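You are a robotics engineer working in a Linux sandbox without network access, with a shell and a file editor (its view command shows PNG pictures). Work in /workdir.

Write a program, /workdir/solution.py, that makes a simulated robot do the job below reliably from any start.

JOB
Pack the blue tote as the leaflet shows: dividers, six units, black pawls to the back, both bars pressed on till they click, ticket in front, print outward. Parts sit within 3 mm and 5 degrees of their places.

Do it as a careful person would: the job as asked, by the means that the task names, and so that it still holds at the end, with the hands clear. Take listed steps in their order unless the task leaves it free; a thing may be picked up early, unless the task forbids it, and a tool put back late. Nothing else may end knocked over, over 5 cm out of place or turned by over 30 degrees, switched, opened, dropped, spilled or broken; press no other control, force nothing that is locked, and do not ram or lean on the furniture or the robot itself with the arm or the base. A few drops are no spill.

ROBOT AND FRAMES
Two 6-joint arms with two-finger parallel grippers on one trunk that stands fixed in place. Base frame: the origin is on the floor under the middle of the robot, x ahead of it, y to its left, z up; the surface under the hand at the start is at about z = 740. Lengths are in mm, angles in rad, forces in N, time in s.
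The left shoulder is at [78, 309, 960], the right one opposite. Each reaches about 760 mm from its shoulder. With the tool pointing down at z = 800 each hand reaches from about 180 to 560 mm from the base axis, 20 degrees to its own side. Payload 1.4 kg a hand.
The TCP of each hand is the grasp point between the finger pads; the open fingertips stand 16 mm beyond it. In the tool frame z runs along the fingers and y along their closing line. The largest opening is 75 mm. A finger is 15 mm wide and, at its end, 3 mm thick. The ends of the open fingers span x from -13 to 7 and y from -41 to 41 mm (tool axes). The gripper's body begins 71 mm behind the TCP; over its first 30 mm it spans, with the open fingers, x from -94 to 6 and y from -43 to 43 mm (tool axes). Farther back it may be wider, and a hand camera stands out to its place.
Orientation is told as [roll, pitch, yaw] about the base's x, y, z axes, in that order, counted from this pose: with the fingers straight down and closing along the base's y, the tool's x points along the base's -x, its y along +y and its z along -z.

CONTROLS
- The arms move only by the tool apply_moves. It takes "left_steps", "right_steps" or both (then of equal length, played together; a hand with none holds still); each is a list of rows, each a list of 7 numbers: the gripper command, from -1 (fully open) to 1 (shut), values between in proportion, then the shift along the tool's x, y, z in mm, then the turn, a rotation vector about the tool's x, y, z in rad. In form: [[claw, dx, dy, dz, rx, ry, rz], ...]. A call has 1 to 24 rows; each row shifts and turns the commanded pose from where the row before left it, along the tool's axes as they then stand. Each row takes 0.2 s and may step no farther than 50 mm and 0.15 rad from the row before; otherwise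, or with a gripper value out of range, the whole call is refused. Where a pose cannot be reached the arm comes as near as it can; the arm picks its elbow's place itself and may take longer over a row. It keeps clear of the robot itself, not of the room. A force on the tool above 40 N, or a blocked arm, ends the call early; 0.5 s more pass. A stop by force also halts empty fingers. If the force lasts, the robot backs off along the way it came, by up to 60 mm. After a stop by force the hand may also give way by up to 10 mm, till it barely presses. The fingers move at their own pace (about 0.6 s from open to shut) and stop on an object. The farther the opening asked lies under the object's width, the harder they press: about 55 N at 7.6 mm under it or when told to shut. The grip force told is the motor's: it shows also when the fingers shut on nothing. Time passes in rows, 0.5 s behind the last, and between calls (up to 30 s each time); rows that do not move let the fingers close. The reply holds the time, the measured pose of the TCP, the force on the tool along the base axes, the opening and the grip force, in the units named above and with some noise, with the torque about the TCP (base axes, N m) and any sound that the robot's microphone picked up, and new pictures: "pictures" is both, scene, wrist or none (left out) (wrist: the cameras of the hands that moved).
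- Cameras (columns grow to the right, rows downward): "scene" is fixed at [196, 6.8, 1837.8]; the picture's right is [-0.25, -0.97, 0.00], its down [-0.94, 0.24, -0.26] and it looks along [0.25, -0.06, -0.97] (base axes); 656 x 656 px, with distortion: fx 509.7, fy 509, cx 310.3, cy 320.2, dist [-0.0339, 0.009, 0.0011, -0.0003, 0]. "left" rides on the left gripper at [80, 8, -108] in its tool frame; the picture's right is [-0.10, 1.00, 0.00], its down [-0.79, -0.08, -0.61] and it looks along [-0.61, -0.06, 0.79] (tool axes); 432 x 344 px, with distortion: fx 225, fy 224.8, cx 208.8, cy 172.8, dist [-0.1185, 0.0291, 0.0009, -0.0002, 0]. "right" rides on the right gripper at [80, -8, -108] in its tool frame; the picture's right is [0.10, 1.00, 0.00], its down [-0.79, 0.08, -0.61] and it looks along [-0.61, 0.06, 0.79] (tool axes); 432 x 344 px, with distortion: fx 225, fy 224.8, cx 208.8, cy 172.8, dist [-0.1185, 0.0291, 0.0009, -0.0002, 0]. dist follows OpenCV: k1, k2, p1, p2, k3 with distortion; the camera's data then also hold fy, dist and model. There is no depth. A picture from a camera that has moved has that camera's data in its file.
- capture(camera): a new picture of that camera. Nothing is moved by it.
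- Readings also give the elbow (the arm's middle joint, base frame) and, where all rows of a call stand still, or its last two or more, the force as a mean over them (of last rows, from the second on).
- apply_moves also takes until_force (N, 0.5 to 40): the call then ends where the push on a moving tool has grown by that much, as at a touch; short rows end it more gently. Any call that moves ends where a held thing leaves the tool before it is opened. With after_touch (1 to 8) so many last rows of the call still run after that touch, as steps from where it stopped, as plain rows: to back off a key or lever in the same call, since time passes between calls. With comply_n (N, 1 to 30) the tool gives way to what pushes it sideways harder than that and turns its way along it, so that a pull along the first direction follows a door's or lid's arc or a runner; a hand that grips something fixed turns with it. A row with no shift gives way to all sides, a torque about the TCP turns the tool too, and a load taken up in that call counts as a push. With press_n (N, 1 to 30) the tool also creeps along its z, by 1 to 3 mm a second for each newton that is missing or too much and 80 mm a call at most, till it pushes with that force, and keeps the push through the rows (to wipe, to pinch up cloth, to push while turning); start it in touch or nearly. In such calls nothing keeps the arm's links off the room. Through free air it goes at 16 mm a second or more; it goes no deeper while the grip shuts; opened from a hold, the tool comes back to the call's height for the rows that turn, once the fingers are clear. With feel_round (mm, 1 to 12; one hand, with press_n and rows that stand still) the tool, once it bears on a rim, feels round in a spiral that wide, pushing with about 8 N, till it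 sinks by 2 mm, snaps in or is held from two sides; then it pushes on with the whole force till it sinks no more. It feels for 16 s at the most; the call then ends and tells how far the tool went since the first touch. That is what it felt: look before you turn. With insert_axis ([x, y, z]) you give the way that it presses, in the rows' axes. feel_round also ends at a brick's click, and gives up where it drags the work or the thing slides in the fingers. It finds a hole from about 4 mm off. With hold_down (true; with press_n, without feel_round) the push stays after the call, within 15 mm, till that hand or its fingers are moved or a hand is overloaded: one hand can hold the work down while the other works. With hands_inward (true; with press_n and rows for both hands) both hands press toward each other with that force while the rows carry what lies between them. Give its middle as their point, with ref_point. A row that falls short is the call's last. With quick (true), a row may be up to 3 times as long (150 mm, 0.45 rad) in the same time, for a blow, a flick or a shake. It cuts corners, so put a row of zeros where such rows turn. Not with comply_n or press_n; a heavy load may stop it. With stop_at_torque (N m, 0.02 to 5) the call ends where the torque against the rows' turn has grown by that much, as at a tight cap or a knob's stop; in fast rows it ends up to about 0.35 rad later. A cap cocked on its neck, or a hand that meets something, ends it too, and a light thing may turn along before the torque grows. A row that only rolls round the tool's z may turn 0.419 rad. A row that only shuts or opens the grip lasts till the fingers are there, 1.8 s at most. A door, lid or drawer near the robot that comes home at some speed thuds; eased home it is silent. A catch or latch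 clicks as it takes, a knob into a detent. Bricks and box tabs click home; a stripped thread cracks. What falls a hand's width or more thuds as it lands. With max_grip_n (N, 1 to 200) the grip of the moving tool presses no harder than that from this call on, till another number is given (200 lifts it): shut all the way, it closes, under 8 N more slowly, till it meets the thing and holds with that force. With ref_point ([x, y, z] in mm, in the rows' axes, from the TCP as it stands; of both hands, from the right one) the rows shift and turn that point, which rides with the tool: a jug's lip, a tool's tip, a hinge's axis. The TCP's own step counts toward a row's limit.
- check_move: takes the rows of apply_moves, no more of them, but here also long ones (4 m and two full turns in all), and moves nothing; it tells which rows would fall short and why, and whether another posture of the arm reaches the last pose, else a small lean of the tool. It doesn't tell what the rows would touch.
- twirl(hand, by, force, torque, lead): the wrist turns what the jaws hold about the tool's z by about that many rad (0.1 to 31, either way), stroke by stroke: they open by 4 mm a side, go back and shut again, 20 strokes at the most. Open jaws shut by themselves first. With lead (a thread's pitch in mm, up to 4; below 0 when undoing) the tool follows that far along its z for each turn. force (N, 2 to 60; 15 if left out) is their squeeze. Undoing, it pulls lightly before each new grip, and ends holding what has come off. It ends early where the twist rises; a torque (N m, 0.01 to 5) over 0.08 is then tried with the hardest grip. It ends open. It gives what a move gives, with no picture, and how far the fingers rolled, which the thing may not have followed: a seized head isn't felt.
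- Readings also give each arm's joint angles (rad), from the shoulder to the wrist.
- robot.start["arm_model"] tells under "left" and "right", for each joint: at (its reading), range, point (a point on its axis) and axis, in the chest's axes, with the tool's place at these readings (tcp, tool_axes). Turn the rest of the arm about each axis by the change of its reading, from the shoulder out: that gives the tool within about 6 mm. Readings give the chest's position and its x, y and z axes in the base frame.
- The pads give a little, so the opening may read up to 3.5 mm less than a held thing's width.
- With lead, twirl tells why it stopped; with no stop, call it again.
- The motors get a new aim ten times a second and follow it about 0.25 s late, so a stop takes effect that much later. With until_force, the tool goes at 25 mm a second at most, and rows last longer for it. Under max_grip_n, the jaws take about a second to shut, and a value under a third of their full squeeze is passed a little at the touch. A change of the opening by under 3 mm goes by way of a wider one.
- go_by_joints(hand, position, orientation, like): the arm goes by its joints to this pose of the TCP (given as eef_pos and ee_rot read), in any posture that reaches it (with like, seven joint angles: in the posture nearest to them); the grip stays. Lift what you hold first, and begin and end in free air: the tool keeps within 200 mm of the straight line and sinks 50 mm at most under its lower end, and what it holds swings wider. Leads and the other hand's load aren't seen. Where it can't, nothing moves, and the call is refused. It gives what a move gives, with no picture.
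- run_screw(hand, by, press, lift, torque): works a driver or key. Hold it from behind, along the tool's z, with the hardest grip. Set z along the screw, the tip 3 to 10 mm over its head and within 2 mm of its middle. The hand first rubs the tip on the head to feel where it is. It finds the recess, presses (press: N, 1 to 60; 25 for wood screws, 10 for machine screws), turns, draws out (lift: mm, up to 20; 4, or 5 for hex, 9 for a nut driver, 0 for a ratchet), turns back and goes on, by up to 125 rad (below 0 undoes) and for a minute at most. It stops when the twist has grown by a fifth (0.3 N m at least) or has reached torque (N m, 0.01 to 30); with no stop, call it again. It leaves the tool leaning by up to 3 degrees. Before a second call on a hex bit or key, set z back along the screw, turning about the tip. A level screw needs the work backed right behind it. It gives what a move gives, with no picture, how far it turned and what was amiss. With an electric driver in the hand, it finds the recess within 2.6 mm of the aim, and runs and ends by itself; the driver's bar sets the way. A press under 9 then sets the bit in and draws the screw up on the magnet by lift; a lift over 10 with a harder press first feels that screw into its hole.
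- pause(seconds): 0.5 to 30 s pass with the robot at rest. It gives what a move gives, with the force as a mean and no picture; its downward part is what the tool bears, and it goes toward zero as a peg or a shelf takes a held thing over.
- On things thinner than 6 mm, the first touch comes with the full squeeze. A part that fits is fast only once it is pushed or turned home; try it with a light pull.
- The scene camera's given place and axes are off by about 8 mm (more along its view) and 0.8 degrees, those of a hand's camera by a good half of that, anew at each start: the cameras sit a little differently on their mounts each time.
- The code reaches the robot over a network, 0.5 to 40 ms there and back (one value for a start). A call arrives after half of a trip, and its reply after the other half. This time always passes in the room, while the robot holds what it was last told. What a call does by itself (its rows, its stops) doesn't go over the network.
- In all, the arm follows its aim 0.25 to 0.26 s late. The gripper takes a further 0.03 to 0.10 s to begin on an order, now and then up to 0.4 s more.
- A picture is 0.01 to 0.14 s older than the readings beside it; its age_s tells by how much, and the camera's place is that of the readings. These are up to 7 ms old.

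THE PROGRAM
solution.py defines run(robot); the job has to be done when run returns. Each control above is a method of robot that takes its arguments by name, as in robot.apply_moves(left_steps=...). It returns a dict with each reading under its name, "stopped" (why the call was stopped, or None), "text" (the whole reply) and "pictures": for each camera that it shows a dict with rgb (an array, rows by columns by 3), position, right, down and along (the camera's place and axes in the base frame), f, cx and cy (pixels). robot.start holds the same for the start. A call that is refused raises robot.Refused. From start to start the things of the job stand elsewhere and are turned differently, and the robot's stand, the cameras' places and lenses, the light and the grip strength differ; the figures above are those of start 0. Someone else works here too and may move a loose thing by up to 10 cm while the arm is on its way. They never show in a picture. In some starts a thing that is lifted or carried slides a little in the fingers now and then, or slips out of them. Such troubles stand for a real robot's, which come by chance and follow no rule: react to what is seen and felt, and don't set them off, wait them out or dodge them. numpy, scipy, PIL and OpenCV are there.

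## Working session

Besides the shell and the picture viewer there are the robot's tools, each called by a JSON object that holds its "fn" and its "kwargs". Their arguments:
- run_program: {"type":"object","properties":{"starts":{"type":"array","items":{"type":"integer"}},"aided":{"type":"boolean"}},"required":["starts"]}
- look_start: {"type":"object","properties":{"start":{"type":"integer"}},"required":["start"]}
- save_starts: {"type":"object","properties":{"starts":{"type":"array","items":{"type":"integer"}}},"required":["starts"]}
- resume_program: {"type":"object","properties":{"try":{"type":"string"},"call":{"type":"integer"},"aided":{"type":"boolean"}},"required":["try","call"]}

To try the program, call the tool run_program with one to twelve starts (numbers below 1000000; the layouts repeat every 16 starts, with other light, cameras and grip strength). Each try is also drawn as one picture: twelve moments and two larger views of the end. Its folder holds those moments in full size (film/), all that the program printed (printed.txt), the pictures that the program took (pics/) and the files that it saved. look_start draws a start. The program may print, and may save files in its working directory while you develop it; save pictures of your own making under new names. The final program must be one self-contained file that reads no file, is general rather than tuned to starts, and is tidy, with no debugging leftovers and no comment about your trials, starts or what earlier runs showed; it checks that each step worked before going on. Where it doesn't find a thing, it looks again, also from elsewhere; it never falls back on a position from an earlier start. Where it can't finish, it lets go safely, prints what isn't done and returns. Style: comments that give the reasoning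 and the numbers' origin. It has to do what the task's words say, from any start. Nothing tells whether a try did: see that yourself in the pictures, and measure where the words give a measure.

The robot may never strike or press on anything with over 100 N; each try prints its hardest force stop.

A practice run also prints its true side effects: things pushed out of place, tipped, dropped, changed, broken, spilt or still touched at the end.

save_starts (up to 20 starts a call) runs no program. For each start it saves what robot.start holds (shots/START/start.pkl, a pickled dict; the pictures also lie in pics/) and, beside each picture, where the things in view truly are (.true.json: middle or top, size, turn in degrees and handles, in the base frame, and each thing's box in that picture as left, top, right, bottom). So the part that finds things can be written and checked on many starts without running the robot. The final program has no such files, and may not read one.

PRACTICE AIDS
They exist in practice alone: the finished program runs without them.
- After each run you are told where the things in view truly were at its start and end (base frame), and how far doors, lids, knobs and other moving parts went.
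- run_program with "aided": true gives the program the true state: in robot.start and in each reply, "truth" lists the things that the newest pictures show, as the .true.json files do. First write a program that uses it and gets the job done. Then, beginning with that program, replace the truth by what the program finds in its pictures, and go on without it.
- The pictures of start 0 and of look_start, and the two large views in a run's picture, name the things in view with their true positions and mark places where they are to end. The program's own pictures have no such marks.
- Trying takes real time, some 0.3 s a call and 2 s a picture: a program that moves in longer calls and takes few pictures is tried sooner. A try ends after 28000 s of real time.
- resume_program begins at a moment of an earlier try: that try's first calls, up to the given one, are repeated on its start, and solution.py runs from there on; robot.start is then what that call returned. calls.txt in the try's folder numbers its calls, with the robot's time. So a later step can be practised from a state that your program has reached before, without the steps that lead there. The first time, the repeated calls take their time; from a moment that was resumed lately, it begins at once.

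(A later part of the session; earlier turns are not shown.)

View /workdir/v/a.png

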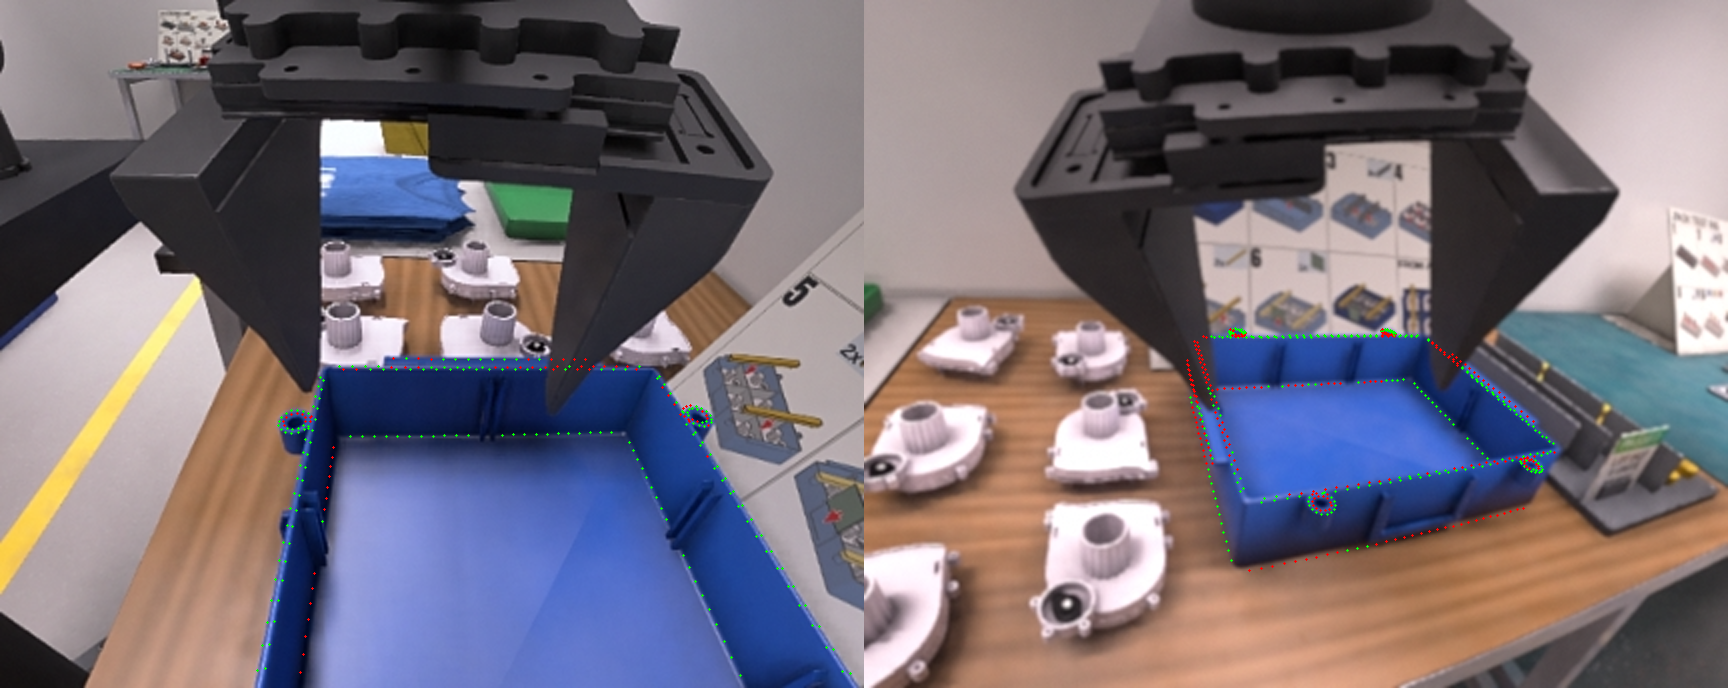

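```bash
cd /workdir; ls; ls src dev runs; wc -l src/* dev/*.py; cat src/a_geom.py
```

```text
dev
pics
runs
shots
solution.py
src
start0
v
dev:
C0.pkl
S0.pkl
S1.pkl
cal0.py
cal1.py
cal2.py
data.py
e1.py
e2.py
e3.py
e4.py
exp_head.py
k0.py
kin.py
kin_body.py
lib.py
mont.py
ortho.py
r1.py
sfm.py
tote0.py
tote1.py
vis0.py

runs:
002_start2
003_start2
004_start2
005_start1
005_start12
005_start6
006_start2

src:
a_geom.py
b_shapes.py
c_vision.py
  185 src/a_geom.py
  128 src/b_shapes.py
  254 src/c_vision.py
   35 dev/cal0.py
   37 dev/cal1.py
   37 dev/cal2.py
   38 dev/data.py
   26 dev/e1.py
   28 dev/e2.py
   20 dev/e3.py
   19 dev/e4.py
   48 dev/exp_head.py
   26 dev/k0.py
   39 dev/kin.py
   31 dev/kin_body.py
   11 dev/lib.py
   14 dev/mont.py
   21 dev/ortho.py
   23 dev/r1.py
   66 dev/sfm.py
   95 dev/tote0.py
   27 dev/tote1.py
   46 dev/vis0.py
 1254 total
import itertools

import cv2
import numpy as np
from scipy.ndimage import gaussian_filter1d, maximum_filter1d
from scipy.spatial import ConvexHull
from scipy.spatial.transform import Rotation

# ----------------------------------------------------------------------------
# Poses (4 x 4 matrices, mm) and the arms' kinematics
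# ----------------------------------------------------------------------------

DEG = np.pi / 180
DOWN = np.diag([-1.0, 1.0, -1.0])  # the tool's axes at roll = pitch = yaw = 0
UP = np.array([0.0, 0.0, 1.0])
SIDE = {"left": 1, "right": -1}


def rot(vector):
    return cv2.Rodrigues(np.array(vector, float))[0]


def rotvec(matrix):
    return Rotation.from_matrix(matrix).as_rotvec()


def pose(position=(0, 0, 0), axes=None):
    out = np.eye(4)
    out[:3, 3] = position
    if axes is not None:
        out[:3, :3] = axes
    return out


def flat(x, y, z, yaw=0.0):
    return pose((x, y, z), rot((0, 0, yaw)))


def inv(frame):
    return pose(-frame[:3, :3].T @ frame[:3, 3], frame[:3, :3].T)


def place(frame, points):
    return np.asarray(points, float) @ frame[:3, :3].T + frame[:3, 3]


def shifted(frame, shift):
    return pose(frame[:3, 3] + shift, frame[:3, :3])


def yaw_of(frame):
    return np.arctan2(frame[1, 0], frame[0, 0])


def wrap(angle):
    return (angle + np.pi) % (2 * np.pi) - np.pi


def unit_vectors(vectors):
    return vectors / (np.linalg.norm(vectors, axis=-1, keepdims=True) + 1e-12)


def hand_axes(yaw, lean=0.0):
    """Tool axes with a level closing line; a positive lean points the fingers ahead."""
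    return rot((0, 0, yaw)) @ rot((0, -lean, 0)) @ DOWN


# Link sizes: robot.start["arm_model"] turned back to all readings zero.
UPPER_ARM = 264.0
FOREARM = np.hypot(60.0, 245.0)
FOREARM_BEND = np.arctan2(60.0, 245.0)
WRIST_LINK = 74.0
WRIST_IN_TOOL = np.array([-44.0, 0.0, -166.3])  # where the last two axes cross
JOINT_LOW = np.array([-2.58, -1.535, 0.035, -1.535, 0.035, -2.059])
JOINT_HIGH = np.array([3.01, 2.059, 3.054, 1.535, 3.106, 2.059])
# A straight elbow (0.24) spans 516 mm. At 0.52 the span is 511 mm, and the
# command can still lead the joint by its friction.
ELBOW_LOW = 0.52


def shoulder(side):
    return np.array([60.0, 300.0 * side, 960.0])


def forward(side, joints):
    """The tool's pose, and a point on and the direction of each joint's axis."""
    steps = [(0, 0, 0), (20, 0, 0), (0, 0, UPPER_ARM), (-60, 0, 245), (0, 0, WRIST_LINK), (0, 0, 0)]
    local = [(0, 0, -side), (0, 1, 0), (0, 1, 0), (0, 1, 0), (-side, 0, 0), (0, 1, 0)]
    at, axes = shoulder(side), np.eye(3)
    points, directions = np.zeros((6, 3)), np.zeros((6, 3))
    for k in range(6):
        at = at + axes @ steps[k]
        points[k], directions[k] = at, axes @ local[k]
        axes = axes @ rot(np.multiply(local[k], joints[k]))
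    axes = axes @ np.array([[1, 0, 0], [0, 0, -side], [0, side, 0]])
    return pose(at - axes @ WRIST_IN_TOOL, axes), points, directions


def inverse(side, tool):
    """Joint angles with the elbow up. Beyond reach the elbow's angle falls below its range."""
    wrist = place(tool, WRIST_IN_TOOL) - shoulder(side)
    swing = np.arctan2(wrist[1], wrist[0])
    out = np.array([np.cos(swing), np.sin(swing), 0.0])
    x, z = tool[:3, 0], tool[:3, 2]
    aside = np.arcsin(np.clip(z[1] * out[0] - z[0] * out[1], -1, 1))
    pitch = np.arctan2(z @ out, z[2]) % (2 * np.pi)
    ahead = wrist @ out - 20 - WRIST_LINK * np.sin(pitch)
    above = wrist[2] - WRIST_LINK * np.cos(pitch)
    cosine = (ahead**2 + above**2 - UPPER_ARM**2 - FOREARM**2) / (2 * UPPER_ARM * FOREARM)
    bend = np.arccos(np.clip(cosine, -1, 1))
    lift = np.arctan2(ahead, above) - np.arctan2(
        FOREARM * np.sin(bend), UPPER_ARM + FOREARM * np.cos(bend))
    elbow = bend + FOREARM_BEND
    level = np.cos(pitch) * out - np.sin(pitch) * UP
    roll = np.arctan2(np.linalg.det([level, x, z]), level @ x)
    return np.array([-side * swing, lift, elbow - max(cosine - 1, 0), pitch - lift - elbow,
                     np.pi / 2 + side * aside, -side * roll])


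def joint_margin(joints):
    """How far the joints stay inside the range used here (rad; below 0: outside).

    0.04 rad at each end is left for the command's lead over the friction.
    """
    return min((joints - JOINT_LOW).min() - 0.04, (JOINT_HIGH - joints).min() - 0.04,
               joints[2] - ELBOW_LOW)


def gravity_torques(tool, points, directions):
    """Torque of the arm's own weight at each joint (N m), from rough link masses."""
    centres = [(points[1] + points[2]) / 2, (points[2] + points[3]) / 2, points[4],
               place(tool, (-35, 0, -100))]
    torques = np.zeros(6)
    for centre, mass, last in zip(centres, (1.4, 1.0, 0.8, 0.7), (2, 3, 4, 6)):
        lever = centre - points[:last]
        torques[:last] += 9.81e-3 * mass * (
            lever[:, 0] * directions[:last, 1] - lever[:, 1] * directions[:last, 0])
    return torques


# ----------------------------------------------------------------------------
# One Kalman filter for everything that is not known exactly
# ----------------------------------------------------------------------------


class Belief:
    """Mean and covariance of all unknowns: the arms' errors and the things' poses.

    Frames report their pose together with a 6 x n matrix that tells how they
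    move (shift at the origin, then turn) when the unknowns change.
    """

    def __init__(self):
        self.mean = np.zeros(0)
        self.cov = np.zeros((0, 0))

    def add(self, sigmas):
        block = slice(len(self.mean), len(self.mean) + len(sigmas))
        self.mean = np.r_[self.mean, np.zeros(len(sigmas))]
        self.cov = np.pad(self.cov, (0, len(sigmas)))
        self.reset(block, sigmas)
        return block

    def reset(self, block, sigmas):
        self.fade(block, np.zeros(len(sigmas)), sigmas)

    def fade(self, block, keep, sigmas):
        """Keep only a share of what is known of a block; the rest goes back to its prior."""
        self.mean[block] *= keep
        self.cov[block] *= keep[:, None]
        self.cov[:, block] *= keep
        self.loosen(block, np.sqrt(1 - keep**2) * sigmas)

    def loosen(self, block, sigmas):
        self.cov[block, block] += np.diag(np.square(sigmas))

    def frame(self, parent, motion, nominal, block):
        """A frame that lies at nominal in its parent, but for the errors in block."""
        error = self.mean[block]
        frame = parent @ pose(nominal[:3, 3] + error[:3], rot(error[3:]) @ nominal[:3, :3])
        motion = np.zeros((6, len(self.mean))) if motion is None else motion.copy()
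        axes = parent[:3, :3]
        motion[:3, block] = np.c_[axes, np.cross(frame[:3, 3], axes.T).T]
        motion[3:, block] = np.c_[np.zeros((3, 3)), axes]
        return frame, motion
```

```bash
cd /workdir; cat src/b_shapes.py src/c_vision.py
```

```text
# ----------------------------------------------------------------------------
# Shapes: convex solids for what hides what, and edges to find in pictures
# ----------------------------------------------------------------------------

# Typical colours (RGB) in the cameras' pictures; only their hue and rough brightness count.
COLOURS = {"blue": (50, 90, 190), "grey": (120, 120, 124), "plate": (100, 100, 103),
           "white": (215, 205, 215), "yellow": (235, 200, 70), "black": (45, 45, 45),
           "green": (70, 130, 70), "wood": (180, 130, 100), "other": (150, 145, 145)}
MATERIAL = {name: k for k, name in enumerate(COLOURS)}
RGB = np.array(list(COLOURS.values()), float)


class Shape:
    """A rigid shape in its own frame."""

    def __init__(self):
        self.solids, self.materials, self.corners = [], [], []
        self.points, self.tangents = np.zeros((0, 3)), np.zeros((0, 3))
        self.weights, self.edge_ids = np.zeros(0), np.zeros(0, int)

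    def hull(self, corners, material):
        corners = np.array(corners, float)
        planes = np.unique(ConvexHull(corners).equations.round(4) + 0.0, axis=0)
        self.solids.append(planes[np.argsort(-planes[:, 2])])  # the top face comes first
        self.materials.append(MATERIAL[material])
        self.corners.append(corners)
        self.planes = np.concatenate(self.solids).astype(np.float32)
        self.firsts = np.cumsum([0] + [len(solid) for solid in self.solids[:-1]])
        self.low = np.concatenate(self.corners).min(0)
        self.high = np.concatenate(self.corners).max(0)

    def box(self, xs, ys, zs, material):
        self.hull(list(itertools.product(xs, ys, zs)), material)

    def prism(self, outline, zs, material):
        self.hull([(x, y, z) for x, y in outline for z in zs], material)

    def cylinder(self, x, y, radius, zs, material):
        self.prism(ring(x, y, radius, 12), zs, material)

    def add_edge(self, points, tangents, weight):
        """Samples on one edge err together, so a long edge counts as about three samples."""
        share = weight * min(1.0, 3 / len(points))
        self.edge_ids = np.r_[self.edge_ids, np.full(len(points), self.edge_ids.max(initial=-1) + 1)]
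        self.points = np.r_[self.points, points]
        self.tangents = np.r_[self.tangents, unit_vectors(tangents)]
        self.weights = np.r_[self.weights, np.full(len(points), share)]

    def line(self, start, end, weight=1.0, spacing=6.0):
        span = np.subtract(end, start, dtype=float)
        count = max(1, round(np.linalg.norm(span) / spacing))
        along = (np.arange(count)[:, None] + 0.5) / count
        self.add_edge(start + along * span, np.tile(span, (count, 1)), weight)

    def curve(self, points, weight=1.0):
        points = np.array(points, float)
        self.add_edge((points[1:] + points[:-1]) / 2, np.diff(points, axis=0), weight)

    def circle(self, x, y, z, radius, weight=1.0, count=16):
        points = np.c_[ring(x, y, radius, count), np.full(count, z)]
        self.add_edge(points, np.roll(points, -1, 0) - np.roll(points, 1, 0), 2 * weight)

    def trace(self, origin, rays):
        """Where each ray first enters the shape (in ray lengths), the material there,
        and whether that is a top face."""
        depth = np.full(len(rays), np.inf)
        material, top = np.zeros(len(rays), int), np.zeros(len(rays), bool)
        slabs = (np.array([self.low, self.high]) - origin)[:, None] / (rays + 1e-9)
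        near = np.nonzero(np.maximum(slabs.min(0).max(1), 0) < slabs.max(0).min(1))[0]
        if len(near):
            slope = rays[near].astype(np.float32) @ self.planes[:, :3].T
            slope[slope == 0] = 1e-9
            reach = -(self.planes[:, :3] @ origin.astype(np.float32) + self.planes[:, 3]) / slope
            enter = np.maximum.reduceat(np.where(slope < 0, reach, -np.inf), self.firsts, 1)
            leave = np.minimum.reduceat(np.where(slope > 0, reach, np.inf), self.firsts, 1)
            enter[(enter >= leave) | (enter < 0)] = np.inf
            first, rows = enter.argmin(1), np.arange(len(near))
            depth[near] = enter[rows, first]
            material[near] = np.array(self.materials)[first]
            top[near] = reach[rows, self.firsts[first]] == enter[rows, first]
        return depth, material, top

    def distance(self, points):
        """A lower bound of each point's distance from the shape (below 0: inside)."""
        heights = points @ self.planes[:, :3].T + self.planes[:, 3]
        return np.maximum.reduceat(heights, self.firsts, 1).min(1)


def ring(x, y, radius, count):
    angles = np.arange(count) * 2 * np.pi / count
    return np.c_[x + radius * np.cos(angles), y + radius * np.sin(angles)]


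TABLE_Z = 740.0  # given in the task

# The tote, measured on close-up pictures. Its frame lies in the middle of its
# underside, x toward the back (the leaflet), y to the left.
TOTE_X, TOTE_Y, TOTE_RIM = 106.0, 134.5, 64.0
WALL, FLOOR = 2.5, 4.0
SLOT_Y, SLOT_TOP = 44.5, 58.0
SOCKET_X, SOCKET_Y = 114.0, 89.0


def tote_shape():
    shape = Shape()
    shape.box((-TOTE_X, TOTE_X), (-TOTE_Y, TOTE_Y), (0, FLOOR), "blue")
    in_x, in_y = TOTE_X - WALL, TOTE_Y - WALL
    for s in (1, -1):
        shape.box((s * in_x, s * TOTE_X), (-TOTE_Y, TOTE_Y), (0, TOTE_RIM), "blue")
        shape.box((-TOTE_X, TOTE_X), (s * in_y, s * TOTE_Y), (0, TOTE_RIM), "blue")
        for x, y, z, weight in ((TOTE_X, TOTE_Y, TOTE_RIM, 1), (in_x, in_y, TOTE_RIM, 0.5),
                                (in_x, in_y, FLOOR, 0.3), (TOTE_X, TOTE_Y, 0, 0.2)):
            shape.line((s * x, 6 - y, z), (s * x, y - 6, z), weight, 8)
            shape.line((6 - x, s * y, z), (x - 6, s * y, z), weight, 8)
        shape.box((-70, 70), (s * TOTE_Y, s * 145), (58, 62), "blue")  # the handle
        for z in (58, 62):
            shape.line((-67, s * 145, z), (67, s * 145, z), 0.5, 8)
        shape.box((-112, -TOTE_X), (s * 32, s * 41), (14, 58), "blue")  # the pocket's side
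        shape.box((-5, 5), (s * 126.5, s * in_y), (FLOOR, SLOT_TOP), "blue")  # ribs
        for t in (1, -1):
            shape.box((s * 98, s * in_x), (t * 39.5, t * 49.5), (FLOOR, SLOT_TOP), "blue")
            shape.cylinder(s * SOCKET_X, t * SOCKET_Y, 8.4, (48, TOTE_RIM), "blue")
            shape.circle(s * SOCKET_X, t * SOCKET_Y, TOTE_RIM, 8.4)
            shape.circle(s * SOCKET_X, t * SOCKET_Y, TOTE_RIM, 5.8, 0.5, 12)
    shape.box((-112, -TOTE_X), (-41, 41), (14, 19), "blue")
    return shape


# ----------------------------------------------------------------------------
# Seeing: fit the shapes' edges to a picture and update the belief
# ----------------------------------------------------------------------------


class Thing:
    """A rigid thing that stands in the room or rides in a hand."""

    def __init__(self, belief, name, shape):
        self.belief, self.name, self.shape = belief, name, shape
        self.block = belief.add(np.zeros(6))
        self.hand, self.nominal = None, None

    def put(self, frame, sigmas, hand=None):
        """Forget the pose and start from frame (in the hand's tool frame if one is given)."""
        self.hand, self.nominal = hand, frame
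        self.belief.reset(self.block, np.array(sigmas, float))

    def locate(self):
        parent, motion = self.hand.locate() if self.hand else (np.eye(4), None)
        return self.belief.frame(parent, motion, self.nominal, self.block)

    @property
    def frame(self):
        return self.locate()[0]


class View:
    """One picture with its lens, and a function that locates its camera."""

    def __init__(self, picture, locate):
        self.image = picture["rgb"].astype(np.float32)
        self.focal = np.array([picture["f"], picture.get("fy", picture["f"])])
        self.centre = np.array([picture["cx"], picture["cy"]])
        self.dist = np.array(picture.get("dist", np.zeros(5)), float)
        self.locate = locate

    def pixels(self, local):
        """Pixels of points given in the camera's frame (OpenCV's lens model)."""
        x, y = np.moveaxis(local[..., :2] / np.maximum(local[..., 2:], 1e-3), -1, 0)
        k1, k2, p1, p2, k3 = self.dist
        r = np.minimum(x * x + y * y, 4.0)
        gain = 1 + r * (k1 + r * (k2 + r * k3))
        bent = [x * gain + 2 * p1 * x * y + p2 * (r + 2 * x * x),
                y * gain + 2 * p2 * x * y + p1 * (r + 2 * y * y)]
        return np.stack(bent, -1) * self.focal + self.centre

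    def project(self, points):
        return self.pixels(place(inv(self.locate()[0]), points))

    def inside(self, pixels, border=3):
        size = np.array(self.image.shape[1::-1])
        return ((pixels > border) & (pixels < size - 1 - border)).all(-1)

    def sample(self, pixels):
        maps = pixels.astype(np.float32).reshape(len(pixels), -1, 2)
        colours = cv2.remap(self.image, maps, None, cv2.INTER_CUBIC,
                            borderMode=cv2.BORDER_REPLICATE)
        return colours.reshape(pixels.shape[:-1] + (3,))


def camera_pose(picture):
    axes = np.array([picture["right"], picture["down"], picture["along"]], float).T
    return pose(picture["position"], Rotation.from_matrix(axes).as_matrix())


def trace_all(bodies, origin, rays):
    """Shape.trace over (shape, frame) pairs, with the table's wood under them all."""
    depth = np.where(rays[:, 2] < 0, (TABLE_Z - 1 - origin[2]) / (rays[:, 2] - 1e-9), np.inf)
    material = np.where(rays[:, 2] < 0, MATERIAL["wood"], MATERIAL["other"])
    top, owner = np.zeros(len(rays), bool), np.full(len(rays), -1)
    for k, (shape, frame) in enumerate(bodies):
        hit = shape.trace(place(inv(frame), origin), rays @ frame[:3, :3])
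        nearer = hit[0] < depth
        depth[nearer], material[nearer], top[nearer] = (part[nearer] for part in hit)
        owner[nearer] = k
    return depth, material, top, owner


class Edges:
    """The visible edge samples of some things in one view, and the picture across each."""

    STEP = 0.5  # px between the values of a profile

    def __init__(self, view, things, hiding):
        self.view, self.things = view, things
        camera = view.locate()[0]
        origin = camera[:3, 3]
        frames = [thing.frame for thing in things]
        self.owner = np.concatenate([np.full(len(t.shape.points), k) for k, t in enumerate(things)])
        self.local = np.concatenate([t.shape.points for t in things])
        self.weights = np.concatenate([t.shape.weights for t in things])
        points = np.concatenate([place(f, t.shape.points) for f, t in zip(frames, things)])
        tangents = np.concatenate([t.shape.tangents @ f[:3, :3].T for f, t in zip(frames, things)])
        seen_from = place(inv(camera), points)
        across = np.cross(unit_vectors(points - origin), tangents)
        # An edge that points nearly at the camera has no clear direction in the picture.
        keep = np.nonzero((seen_from[:, 2] > 25) & view.inside(view.pixels(seen_from))
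                          & (np.linalg.norm(across, axis=1) > 0.25))[0]
        points, tangents = points[keep], tangents[keep]
        across = unit_vectors(across[keep]) * seen_from[keep, 2:] / view.focal[0]  # one pixel

        # What lies on the edge and 1.5 px to each side of it?
        rays = np.concatenate([points + k * across for k in (-1.5, 0, 1.5)]) - origin
        bodies = [(t.shape, f) for t, f in zip(things, frames)] + hiding
        depth, material, top, body = (part.reshape(3, -1) for part in trace_all(bodies, origin, rays))
        length = np.linalg.norm(points - origin, axis=1)
        ahead = (1 - depth) * length  # mm in front of the edge
        own = body == self.owner[keep]
        clear = (ahead[1] < 1.5) & ((ahead < 4) | own).all(0) & (own[0] | own[2])
        swap = (own[2] & ~own[0]) | (own[2] & (ahead[2] > ahead[0]))
        rows = np.arange(len(keep))
        inner, outer = np.where(swap, 2, 0), np.where(swap, 0, 2)
        self.choose_cues(material[inner, rows][clear], material[outer, rows][clear],
                         top[inner, rows][clear], top[outer, rows][clear])
        keep, points = keep[clear], points[clear]
        self.owner, self.local, self.weights = self.owner[keep], self.local[keep], self.weights[keep]
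        self.pixels = view.project(points)
        self.along = unit_vectors(view.project(points + 0.1 * tangents[clear]) - self.pixels)
        outward = view.project(points + np.where(swap, -1, 1)[clear, None] * across[clear]) - self.pixels
        self.normal = unit_vectors(outward - self.along * (outward * self.along).sum(1, keepdims=True))

    def choose_cues(self, inner, outer, inner_top, outer_top):
        """Between unlike hues, use the colour mix that is blind to the shading of the inner
        side. Between like hues use brightness, with its sign where that is known."""
        a, b = unit_vectors(RGB[inner]), unit_vectors(RGB[outer])
        blind = b - a * (a * b).sum(1, keepdims=True)
        self.by_hue = np.linalg.norm(blind, axis=1) > 0.15
        self.by_hue &= (inner != MATERIAL["black"]) & (outer != MATERIAL["black"])
        self.mix = np.where(self.by_hue[:, None], unit_vectors(blind), a)
        ratio = np.log(RGB[outer].sum(1) / RGB[inner].sum(1))
        lit_from_above = (inner == outer) * (1.0 * outer_top - inner_top)
        self.sign = np.where(self.by_hue, 1, np.where(abs(ratio) > 0.5, np.sign(ratio), lit_from_above))

    def predict(self):
        """Each sample's offset from where its profile was taken, and its slope by the unknowns."""
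        camera, camera_motion = self.view.locate()
        back = inv(camera)
        offsets = np.zeros(len(self.owner))
        slopes = np.zeros((len(self.owner), camera_motion.shape[1]))
        for k, thing in enumerate(self.things):
            mine = self.owner == k
            frame, motion = thing.locate()
            points = place(frame, self.local[mine])
            probes = place(back, points + 0.05 * np.r_[np.zeros((1, 3)), np.eye(3)][:, None])
            across = ((self.view.pixels(probes) - self.pixels[mine]) * self.normal[mine]).sum(-1)
            gradient = (across[1:] - across[0]).T / 0.05
            offsets[mine] = across[0]
            slopes[mine] = np.c_[gradient, np.cross(points, gradient)] @ (motion - camera_motion)
        return offsets, slopes

    def measure(self, reach):
        """Profiles across the edges: score (0 to 1) tells how much a place looks like the
        edge, slope is the plain gradient, whose peak gives its place."""
        self.offsets = np.arange(-np.ceil(reach) - 3, np.ceil(reach) + 3.1, self.STEP)
        middle = self.pixels[:, None] + self.offsets[:, None] * self.normal[:, None]
        colours = np.mean([self.view.sample(middle + k * self.along[:, None]) for k in (-1.2, 0, 1.2)], 0)
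        channel = (colours * self.mix[:, None]).sum(-1)
        bright = np.linalg.norm(colours, axis=-1) + 30
        cue = np.where(self.by_hue[:, None], channel / bright / 0.04, np.log(bright) / 0.07)
        score, self.slope = (
            np.where(self.sign[:, None] == 0, abs(change), change * self.sign[:, None])
            for change in (gaussian_filter1d(values, 0.8 / self.STEP, order=1, mode="nearest") / self.STEP
                           for values in (cue, channel)))
        self.score = np.tanh(np.maximum(score, 0)) * self.view.inside(middle, 1)
        peak = np.zeros(score.shape, bool)
        peak[:, 1:-1] = (self.slope[:, 1:-1] >= self.slope[:, :-2]) & (self.slope[:, 1:-1] > self.slope[:, 2:])
        self.score *= peak & (self.slope > 1.0)

    def match(self, expected, width):
        """The best edge near each expected offset, and its score."""
        nearness = np.exp(-0.5 * ((self.offsets - expected[:, None]) / width) ** 2)
        best = np.clip((self.score * nearness).argmax(1), 1, len(self.offsets) - 2)
        rows = np.arange(len(best))
        before, at, after = (self.slope[rows, best + k] for k in (-1, 0, 1))
        fraction = np.clip(0.5 * (before - after) / np.minimum(before - 2 * at + after, -1e-6), -1, 1)
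        return self.offsets[best] + self.STEP * fraction, self.score[rows, best]

    def search(self, spread, rng):
        """The likeliest draw from the prior; spread turns draws into offsets (px).

        Annealing: draws are rated on blurred scores, and the best are shaken and
        rated again on sharper ones.
        """
        size = np.sqrt(np.mean(spread**2, 0))
        draws = rng.normal(size=(900, spread.shape[1])) * 1.2
        draws[0] = 0
        worth = np.where(self.by_hue, 1.0, 0.5) * np.sqrt(self.weights)
        worth *= 60 / worth.sum()  # a full match outweighs any draw that the prior allows
        blur = max(size.max() / 4, 1.0)
        while True:
            cells = blur / self.STEP
            scores = gaussian_filter1d(maximum_filter1d(self.score, 2 * int(cells) + 1), cells * 0.6)
            index = np.rint((draws @ spread.T - self.offsets[0]) / self.STEP).astype(int)
            rating = scores[np.arange(len(scores)), np.clip(index, 0, len(self.offsets) - 1)] @ worth
            best = draws[np.argsort(0.5 * (draws**2).sum(1) - rating)[:45]]
            if blur < 0.6:
                return best[0]
            shake = np.minimum(0.8 * blur / (size + 1e-9), 0.6)
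            draws = np.r_[best, np.repeat(best, 19, 0) + shake * rng.normal(size=(855, len(size)))]
            blur *= 0.65


EDGE_SIGMA = 0.35  # px: the scatter of edges fitted in hand-camera pictures


def observe(belief, view, things, hiding, accept=0.4):
    """Update the belief from one picture; give each thing's (share of edges found, samples).

    hiding() lists the (shape, frame) pairs of all else that may cover an edge.
    Nothing changes unless the first thing in view reaches the share accept.
    """
    rng = np.random.default_rng(0)
    prior = belief.mean.copy()
    values, vectors = np.linalg.eigh(belief.cov)
    root = vectors * np.sqrt(np.maximum(values, 0))
    draw = np.zeros(len(prior))  # belief.mean = prior + root @ draw
    for stage in range(3):
        edges = Edges(view, things, hiding())
        if len(edges.owner) < 8:
            belief.mean = prior
            return {thing.name: (0.0, 0) for thing in things}
        spread = edges.predict()[1] @ root
        doubt = np.percentile(np.linalg.norm(spread, axis=1), 90)
        if stage == 0 and doubt > 1.0:
            edges.measure(min(3.5 * doubt + 2, 110))
            axes = np.linalg.svd(spread, full_matrices=False)[2][:6 * len(things)]
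            draw = axes.T @ edges.search(spread @ axes.T, rng)
        else:
            edges.measure(4)
        for width in (2.0, 1.5, 1.0) if stage < 2 else (1.0, 1.0):
            belief.mean = prior + root @ draw
            expected, slopes = edges.predict()
            found, score = edges.match(expected, width)
            spread, miss = slopes @ root, found - expected
            weights = edges.weights * score / EDGE_SIGMA**2 / (1 + (miss / (0.6 * width)) ** 2) ** 2
            normal = np.eye(len(draw)) + spread.T @ (spread * weights[:, None])
            draw = np.linalg.solve(normal, spread.T @ (weights * (miss + spread @ draw)))
        belief.mean = prior + root @ draw
        if doubt <= 1.0 and stage == 1:
            break
    good = (abs(miss) < 1.0) & (score > 0.3)
    report = {}
    for k, thing in enumerate(things):
        mine = (edges.owner == k) * edges.weights
        report[thing.name] = (float(mine @ good / max(mine.sum(), 1e-9)), int((mine > 0).sum()))
    view.edges, view.miss, view.good = edges, miss, good
    if next((share for share, count in report.values() if count >= 8), 0) < accept:
        belief.mean = prior
    else:
        belief.cov = root @ np.linalg.solve(normal, root.T)
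    return report
```

```bash
cd /workdir; cat dev/lib.py dev/data.py dev/exp_head.py dev/mont.py; cat dev/e4.py
```

```text
import os,glob
os.environ.setdefault('OMP_NUM_THREADS','1'); os.environ.setdefault('OPENBLAS_NUM_THREADS','1')
import pickle,time
for _f in sorted(glob.glob('/workdir/src/[a-z]_*.py')): exec(compile(open(_f).read(),_f,'exec'))
np.set_printoptions(precision=2,suppress=True,linewidth=170)
from data import views,sheet,grid
def overlay(view,sc=2,flip=True):
    e=view.edges; im=cv2.resize(view.image.astype(np.uint8),None,fx=sc,fy=sc,interpolation=cv2.INTER_CUBIC)
    for p,g,m,n in zip(e.pixels,view.good,view.miss,e.normal):
        cv2.circle(im,tuple(int(round(x)) for x in (p+.5)*sc-.5),1,(0,255,0) if g else (255,0,0),-1)
    return im[::-1,::-1] if flip and im.shape[0]!=im.shape[1] else im
import pickle, numpy as np, cv2
from kin import *
np.set_printoptions(precision=2,suppress=True,linewidth=170)
def views(run):
    L=pickle.load(open(f'/workdir/runs/{run}/log.pkl','rb')); out=[]
    for n,k,r in L:
        if n=='capture':
            c=k['camera']; p=dict(r['pictures'][c]); p['cam']=c; p['last']=k['last']; p['cmd']=k['cmd']; p['truth']=r.get('truth'); out.append(p)
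    return out,L[0][2]
def sheet(ims,out='/workdir/v/a.png',cols=3,sc=1.0,labels=None):
    ims=[cv2.resize(i,None,fx=sc,fy=sc,interpolation=cv2.INTER_CUBIC) if sc!=1 else i.copy() for i in ims]
    h=max(i.shape[0] for i in ims); w=max(i.shape[1] for i in ims); rows=(len(ims)+cols-1)//cols
    W=np.zeros((rows*h,cols*w,3),np.uint8)
    for k,i in enumerate(ims):
        i=np.ascontiguousarray(i)
        if labels: cv2.putText(i,str(labels[k]),(3,14),0,.5,(255,255,0),1)
        W[k//cols*h:k//cols*h+i.shape[0],k%cols*w:k%cols*w+i.shape[1]]=i
    cv2.imwrite(out,W[...,::-1])
from vis0 import Cam, samp
def rect(c,o,ex,ey,w,h,sc):
    """view of the plane through o; ex = picture right, ey = picture up"""
    u,v=np.meshgrid(np.arange(-w/2,w/2,1/sc),-np.arange(-h/2,h/2,1/sc))
    P=np.array(o,float)+u[...,None]*np.array(ex,float)+v[...,None]*np.array(ey,float)
    uv=c.proj(P).astype(np.float32)
    return cv2.remap(c.img,uv[...,0],uv[...,1],cv2.INTER_CUBIC)
def grid(im,w,h,sc,st=10,lab=2,off=(0,0),sg=(1,1),al=.25):
    im=np.clip(im,0,255).astype(np.uint8).copy(); ov=im.copy(); tx=[]
    for k in range(-200,200):
        x=int(round((sg[0]*(k*st-off[0])+w/2)*sc)); y=int(round((h/2-sg[1]*(k*st-off[1]))*sc))
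        if 0<=x<im.shape[1]:
            ov[:,x]=(255,255,0) if k%lab==0 else (255,255,255)
            if k%lab==0: tx.append((k*st,(x+1,im.shape[0]-3)))
        if 0<=y<im.shape[0]:
            ov[y]=(255,255,0) if k%lab==0 else (255,255,255)
            if k%lab==0: tx.append((k*st,(1,y-2)))
    im=cv2.addWeighted(im,1-al,ov,al,0)
    for t,p in tx: cv2.putText(im,str(t),p,0,.4,(255,255,0),1)
    return im
import pickle, os, time
def ok(h,p,R,Dmax=505):
    q,D=ik(h,np.array(p,float),R)
    return D<Dmax and abs(q[3])<1.5 and abs(q[5])<2.03 and abs(q[4]-1.57)<1.5 and q[2]<3.0
class Bot:
    def __init__(s,robot):
        s.r=robot; s.log=[('start',{},robot.start)]; s.last=robot.start
        s.cmd={h:s.read(h) for h in SG}; s.g={h:-1. for h in SG}
    def read(s,h):
        return np.array(s.last[h+'_eef_pos'],float), Ro.from_euler('xyz',s.last[h+'_ee_rot']).as_matrix()@DOWN
    def call(s,name,**k):
        r=getattr(s.r,name)(**k)
        if 'left_eef_pos' in r: s.last=r
        s.log.append((name,dict(k,cmd=dict(s.cmd),last={a:b for a,b in s.last.items() if a!='pictures'}),r))
        return r
    def home(s,h,p,R):
        s.cmd[h]=(np.array(p,float),R)
        s.call('go_by_joints',hand=h,position=[float(x) for x in p],orientation=[float(x) for x in Ro.from_matrix(R@DOWN).as_euler('xyz')])
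    def rows(s,h,p,R,step=40,astep=.12):
        p0,R0=s.cmd[h]; w=Ro.from_matrix(R0.T@R).as_rotvec()
        n=int(max(1,np.ceil(np.linalg.norm(p-p0)/step),np.ceil(np.linalg.norm(w)/astep)))
        out=[]
        for i in range(n):
            Ri=R0@rv(w*i/n); out.append([s.g[h],*(Ri.T@(p-p0)/n),*(w/n)])
        s.cmd[h]=(p,R)
        return [[float(x) for x in r] for r in out]
    def play(s,h,rows,**k):
        for i in range(0,len(rows),24):
            r=s.call('apply_moves',**{h+'_steps':rows[i:i+24]},**k)
            if 'commanded pose is now' in r['text']: s.cmd[h]=s.read(h)
            if r['stopped'] or 'out of reach' in r['text']: print('!!',r['stopped'],s.extra()); break
        return r
    def extra(s): return [x for x in s.last['text'].split('\n') if not x.startswith(('left_','right_','chest','clock','left joints','right joints'))]
    def go(s,h,p,R,step=40,**k):
        return s.play(h,s.rows(h,np.array(p,float),R,step),**k)
    def goj(s,h,p,R,**k):
        q0=ik(h,*s.cmd[h])[0]; q1=ik(h,np.array(p,float),R)[0]
        n=int(np.ceil(np.abs(q1-q0).max()/.07))+1; rows=[]
        for i in range(n): rows+=s.rows(h,*fk(h,q0+(q1-q0)*(i+1)/n),step=49,astep=.149)
        return s.play(h,rows,**k)
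    def pic(s,*cams):
        s.call('pause',seconds=.5)
        for c in cams: s.call('capture',camera=c)
    def err(s,h):
        p,R=s.read(h); return np.r_[p-s.cmd[h][0],np.degrees(Ro.from_matrix(R@s.cmd[h][1].T).as_rotvec())].round(1)
    def save(s): pickle.dump(s.log,open('log.pkl','wb'))
def ori(yaw,lean=0,side=0): return rz(np.radians(yaw))@ry(-np.radians(lean))@rx(np.radians(side))@DOWN
np.set_printoptions(precision=2,suppress=True,linewidth=160)
import sys
from PIL import Image, ImageDraw
def mont(files,out,cols=3,sc=1.5,rot=True):
    ims=[Image.open(f).convert('RGB') for f in files]
    w,h=int(432*sc),int(344*sc); rows=(len(ims)+cols-1)//cols
    W=Image.new('RGB',(w*cols,h*rows))
    for i,(f,im) in enumerate(zip(files,ims)):
        if rot and im.size[0]==432: im=im.rotate(180)
        k=min(w/im.size[0],h/im.size[1]); im=im.resize((int(im.size[0]*k),int(im.size[1]*k)),Image.LANCZOS)
        ImageDraw.Draw(im).text((3,3),f.split('/')[-1],fill=(255,255,0))
        W.paste(im,((i%cols)*w,(i//cols)*h))
    W.save(out)
if __name__=='__main__':
    mont(sys.argv[3:],'/workdir/v/a.png',int(sys.argv[1]),float(sys.argv[2]))
def run(robot):
    b=Bot(robot); h='right'; rng=np.random.default_rng(0)
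    rd=lambda: ik(h,*b.read(h))[0]
    HALF=np.array([7,27,17,22,19,14])*1e-3; MID=np.array([0,-5,0,-2,0,0])*1e-3
    D=[]
    try:
        b.home('left',[250,480,1000],ori(0))
        for p,R in (([440,-100,900],ori(0,10)),([480,-60,880],ori(90,25))):
            b.home(h,p,R); b.call('pause',seconds=.5)
            for hold in (1,3):
                for k in range(24):
                    q=rd(); u=rng.choice([-1,1],6)*(HALF*rng.uniform(.6,1.3,6)+rng.uniform(0,.006,6))+MID
                    rows=[]
                    for i in range(1+hold): rows+=b.rows(h,*fk(h,q+u),step=49,astep=.149)
                    rows+=b.rows(h,*fk(h,q+MID),step=49,astep=.149)
                    b.play(h,rows); q1=rd()
                    if k%6==0: b.call('pause',seconds=.5)
                    D.append((hold,q,u,q1-q,rd()-q1))
    finally: pickle.dump(D,open('D.pkl','wb'))
```

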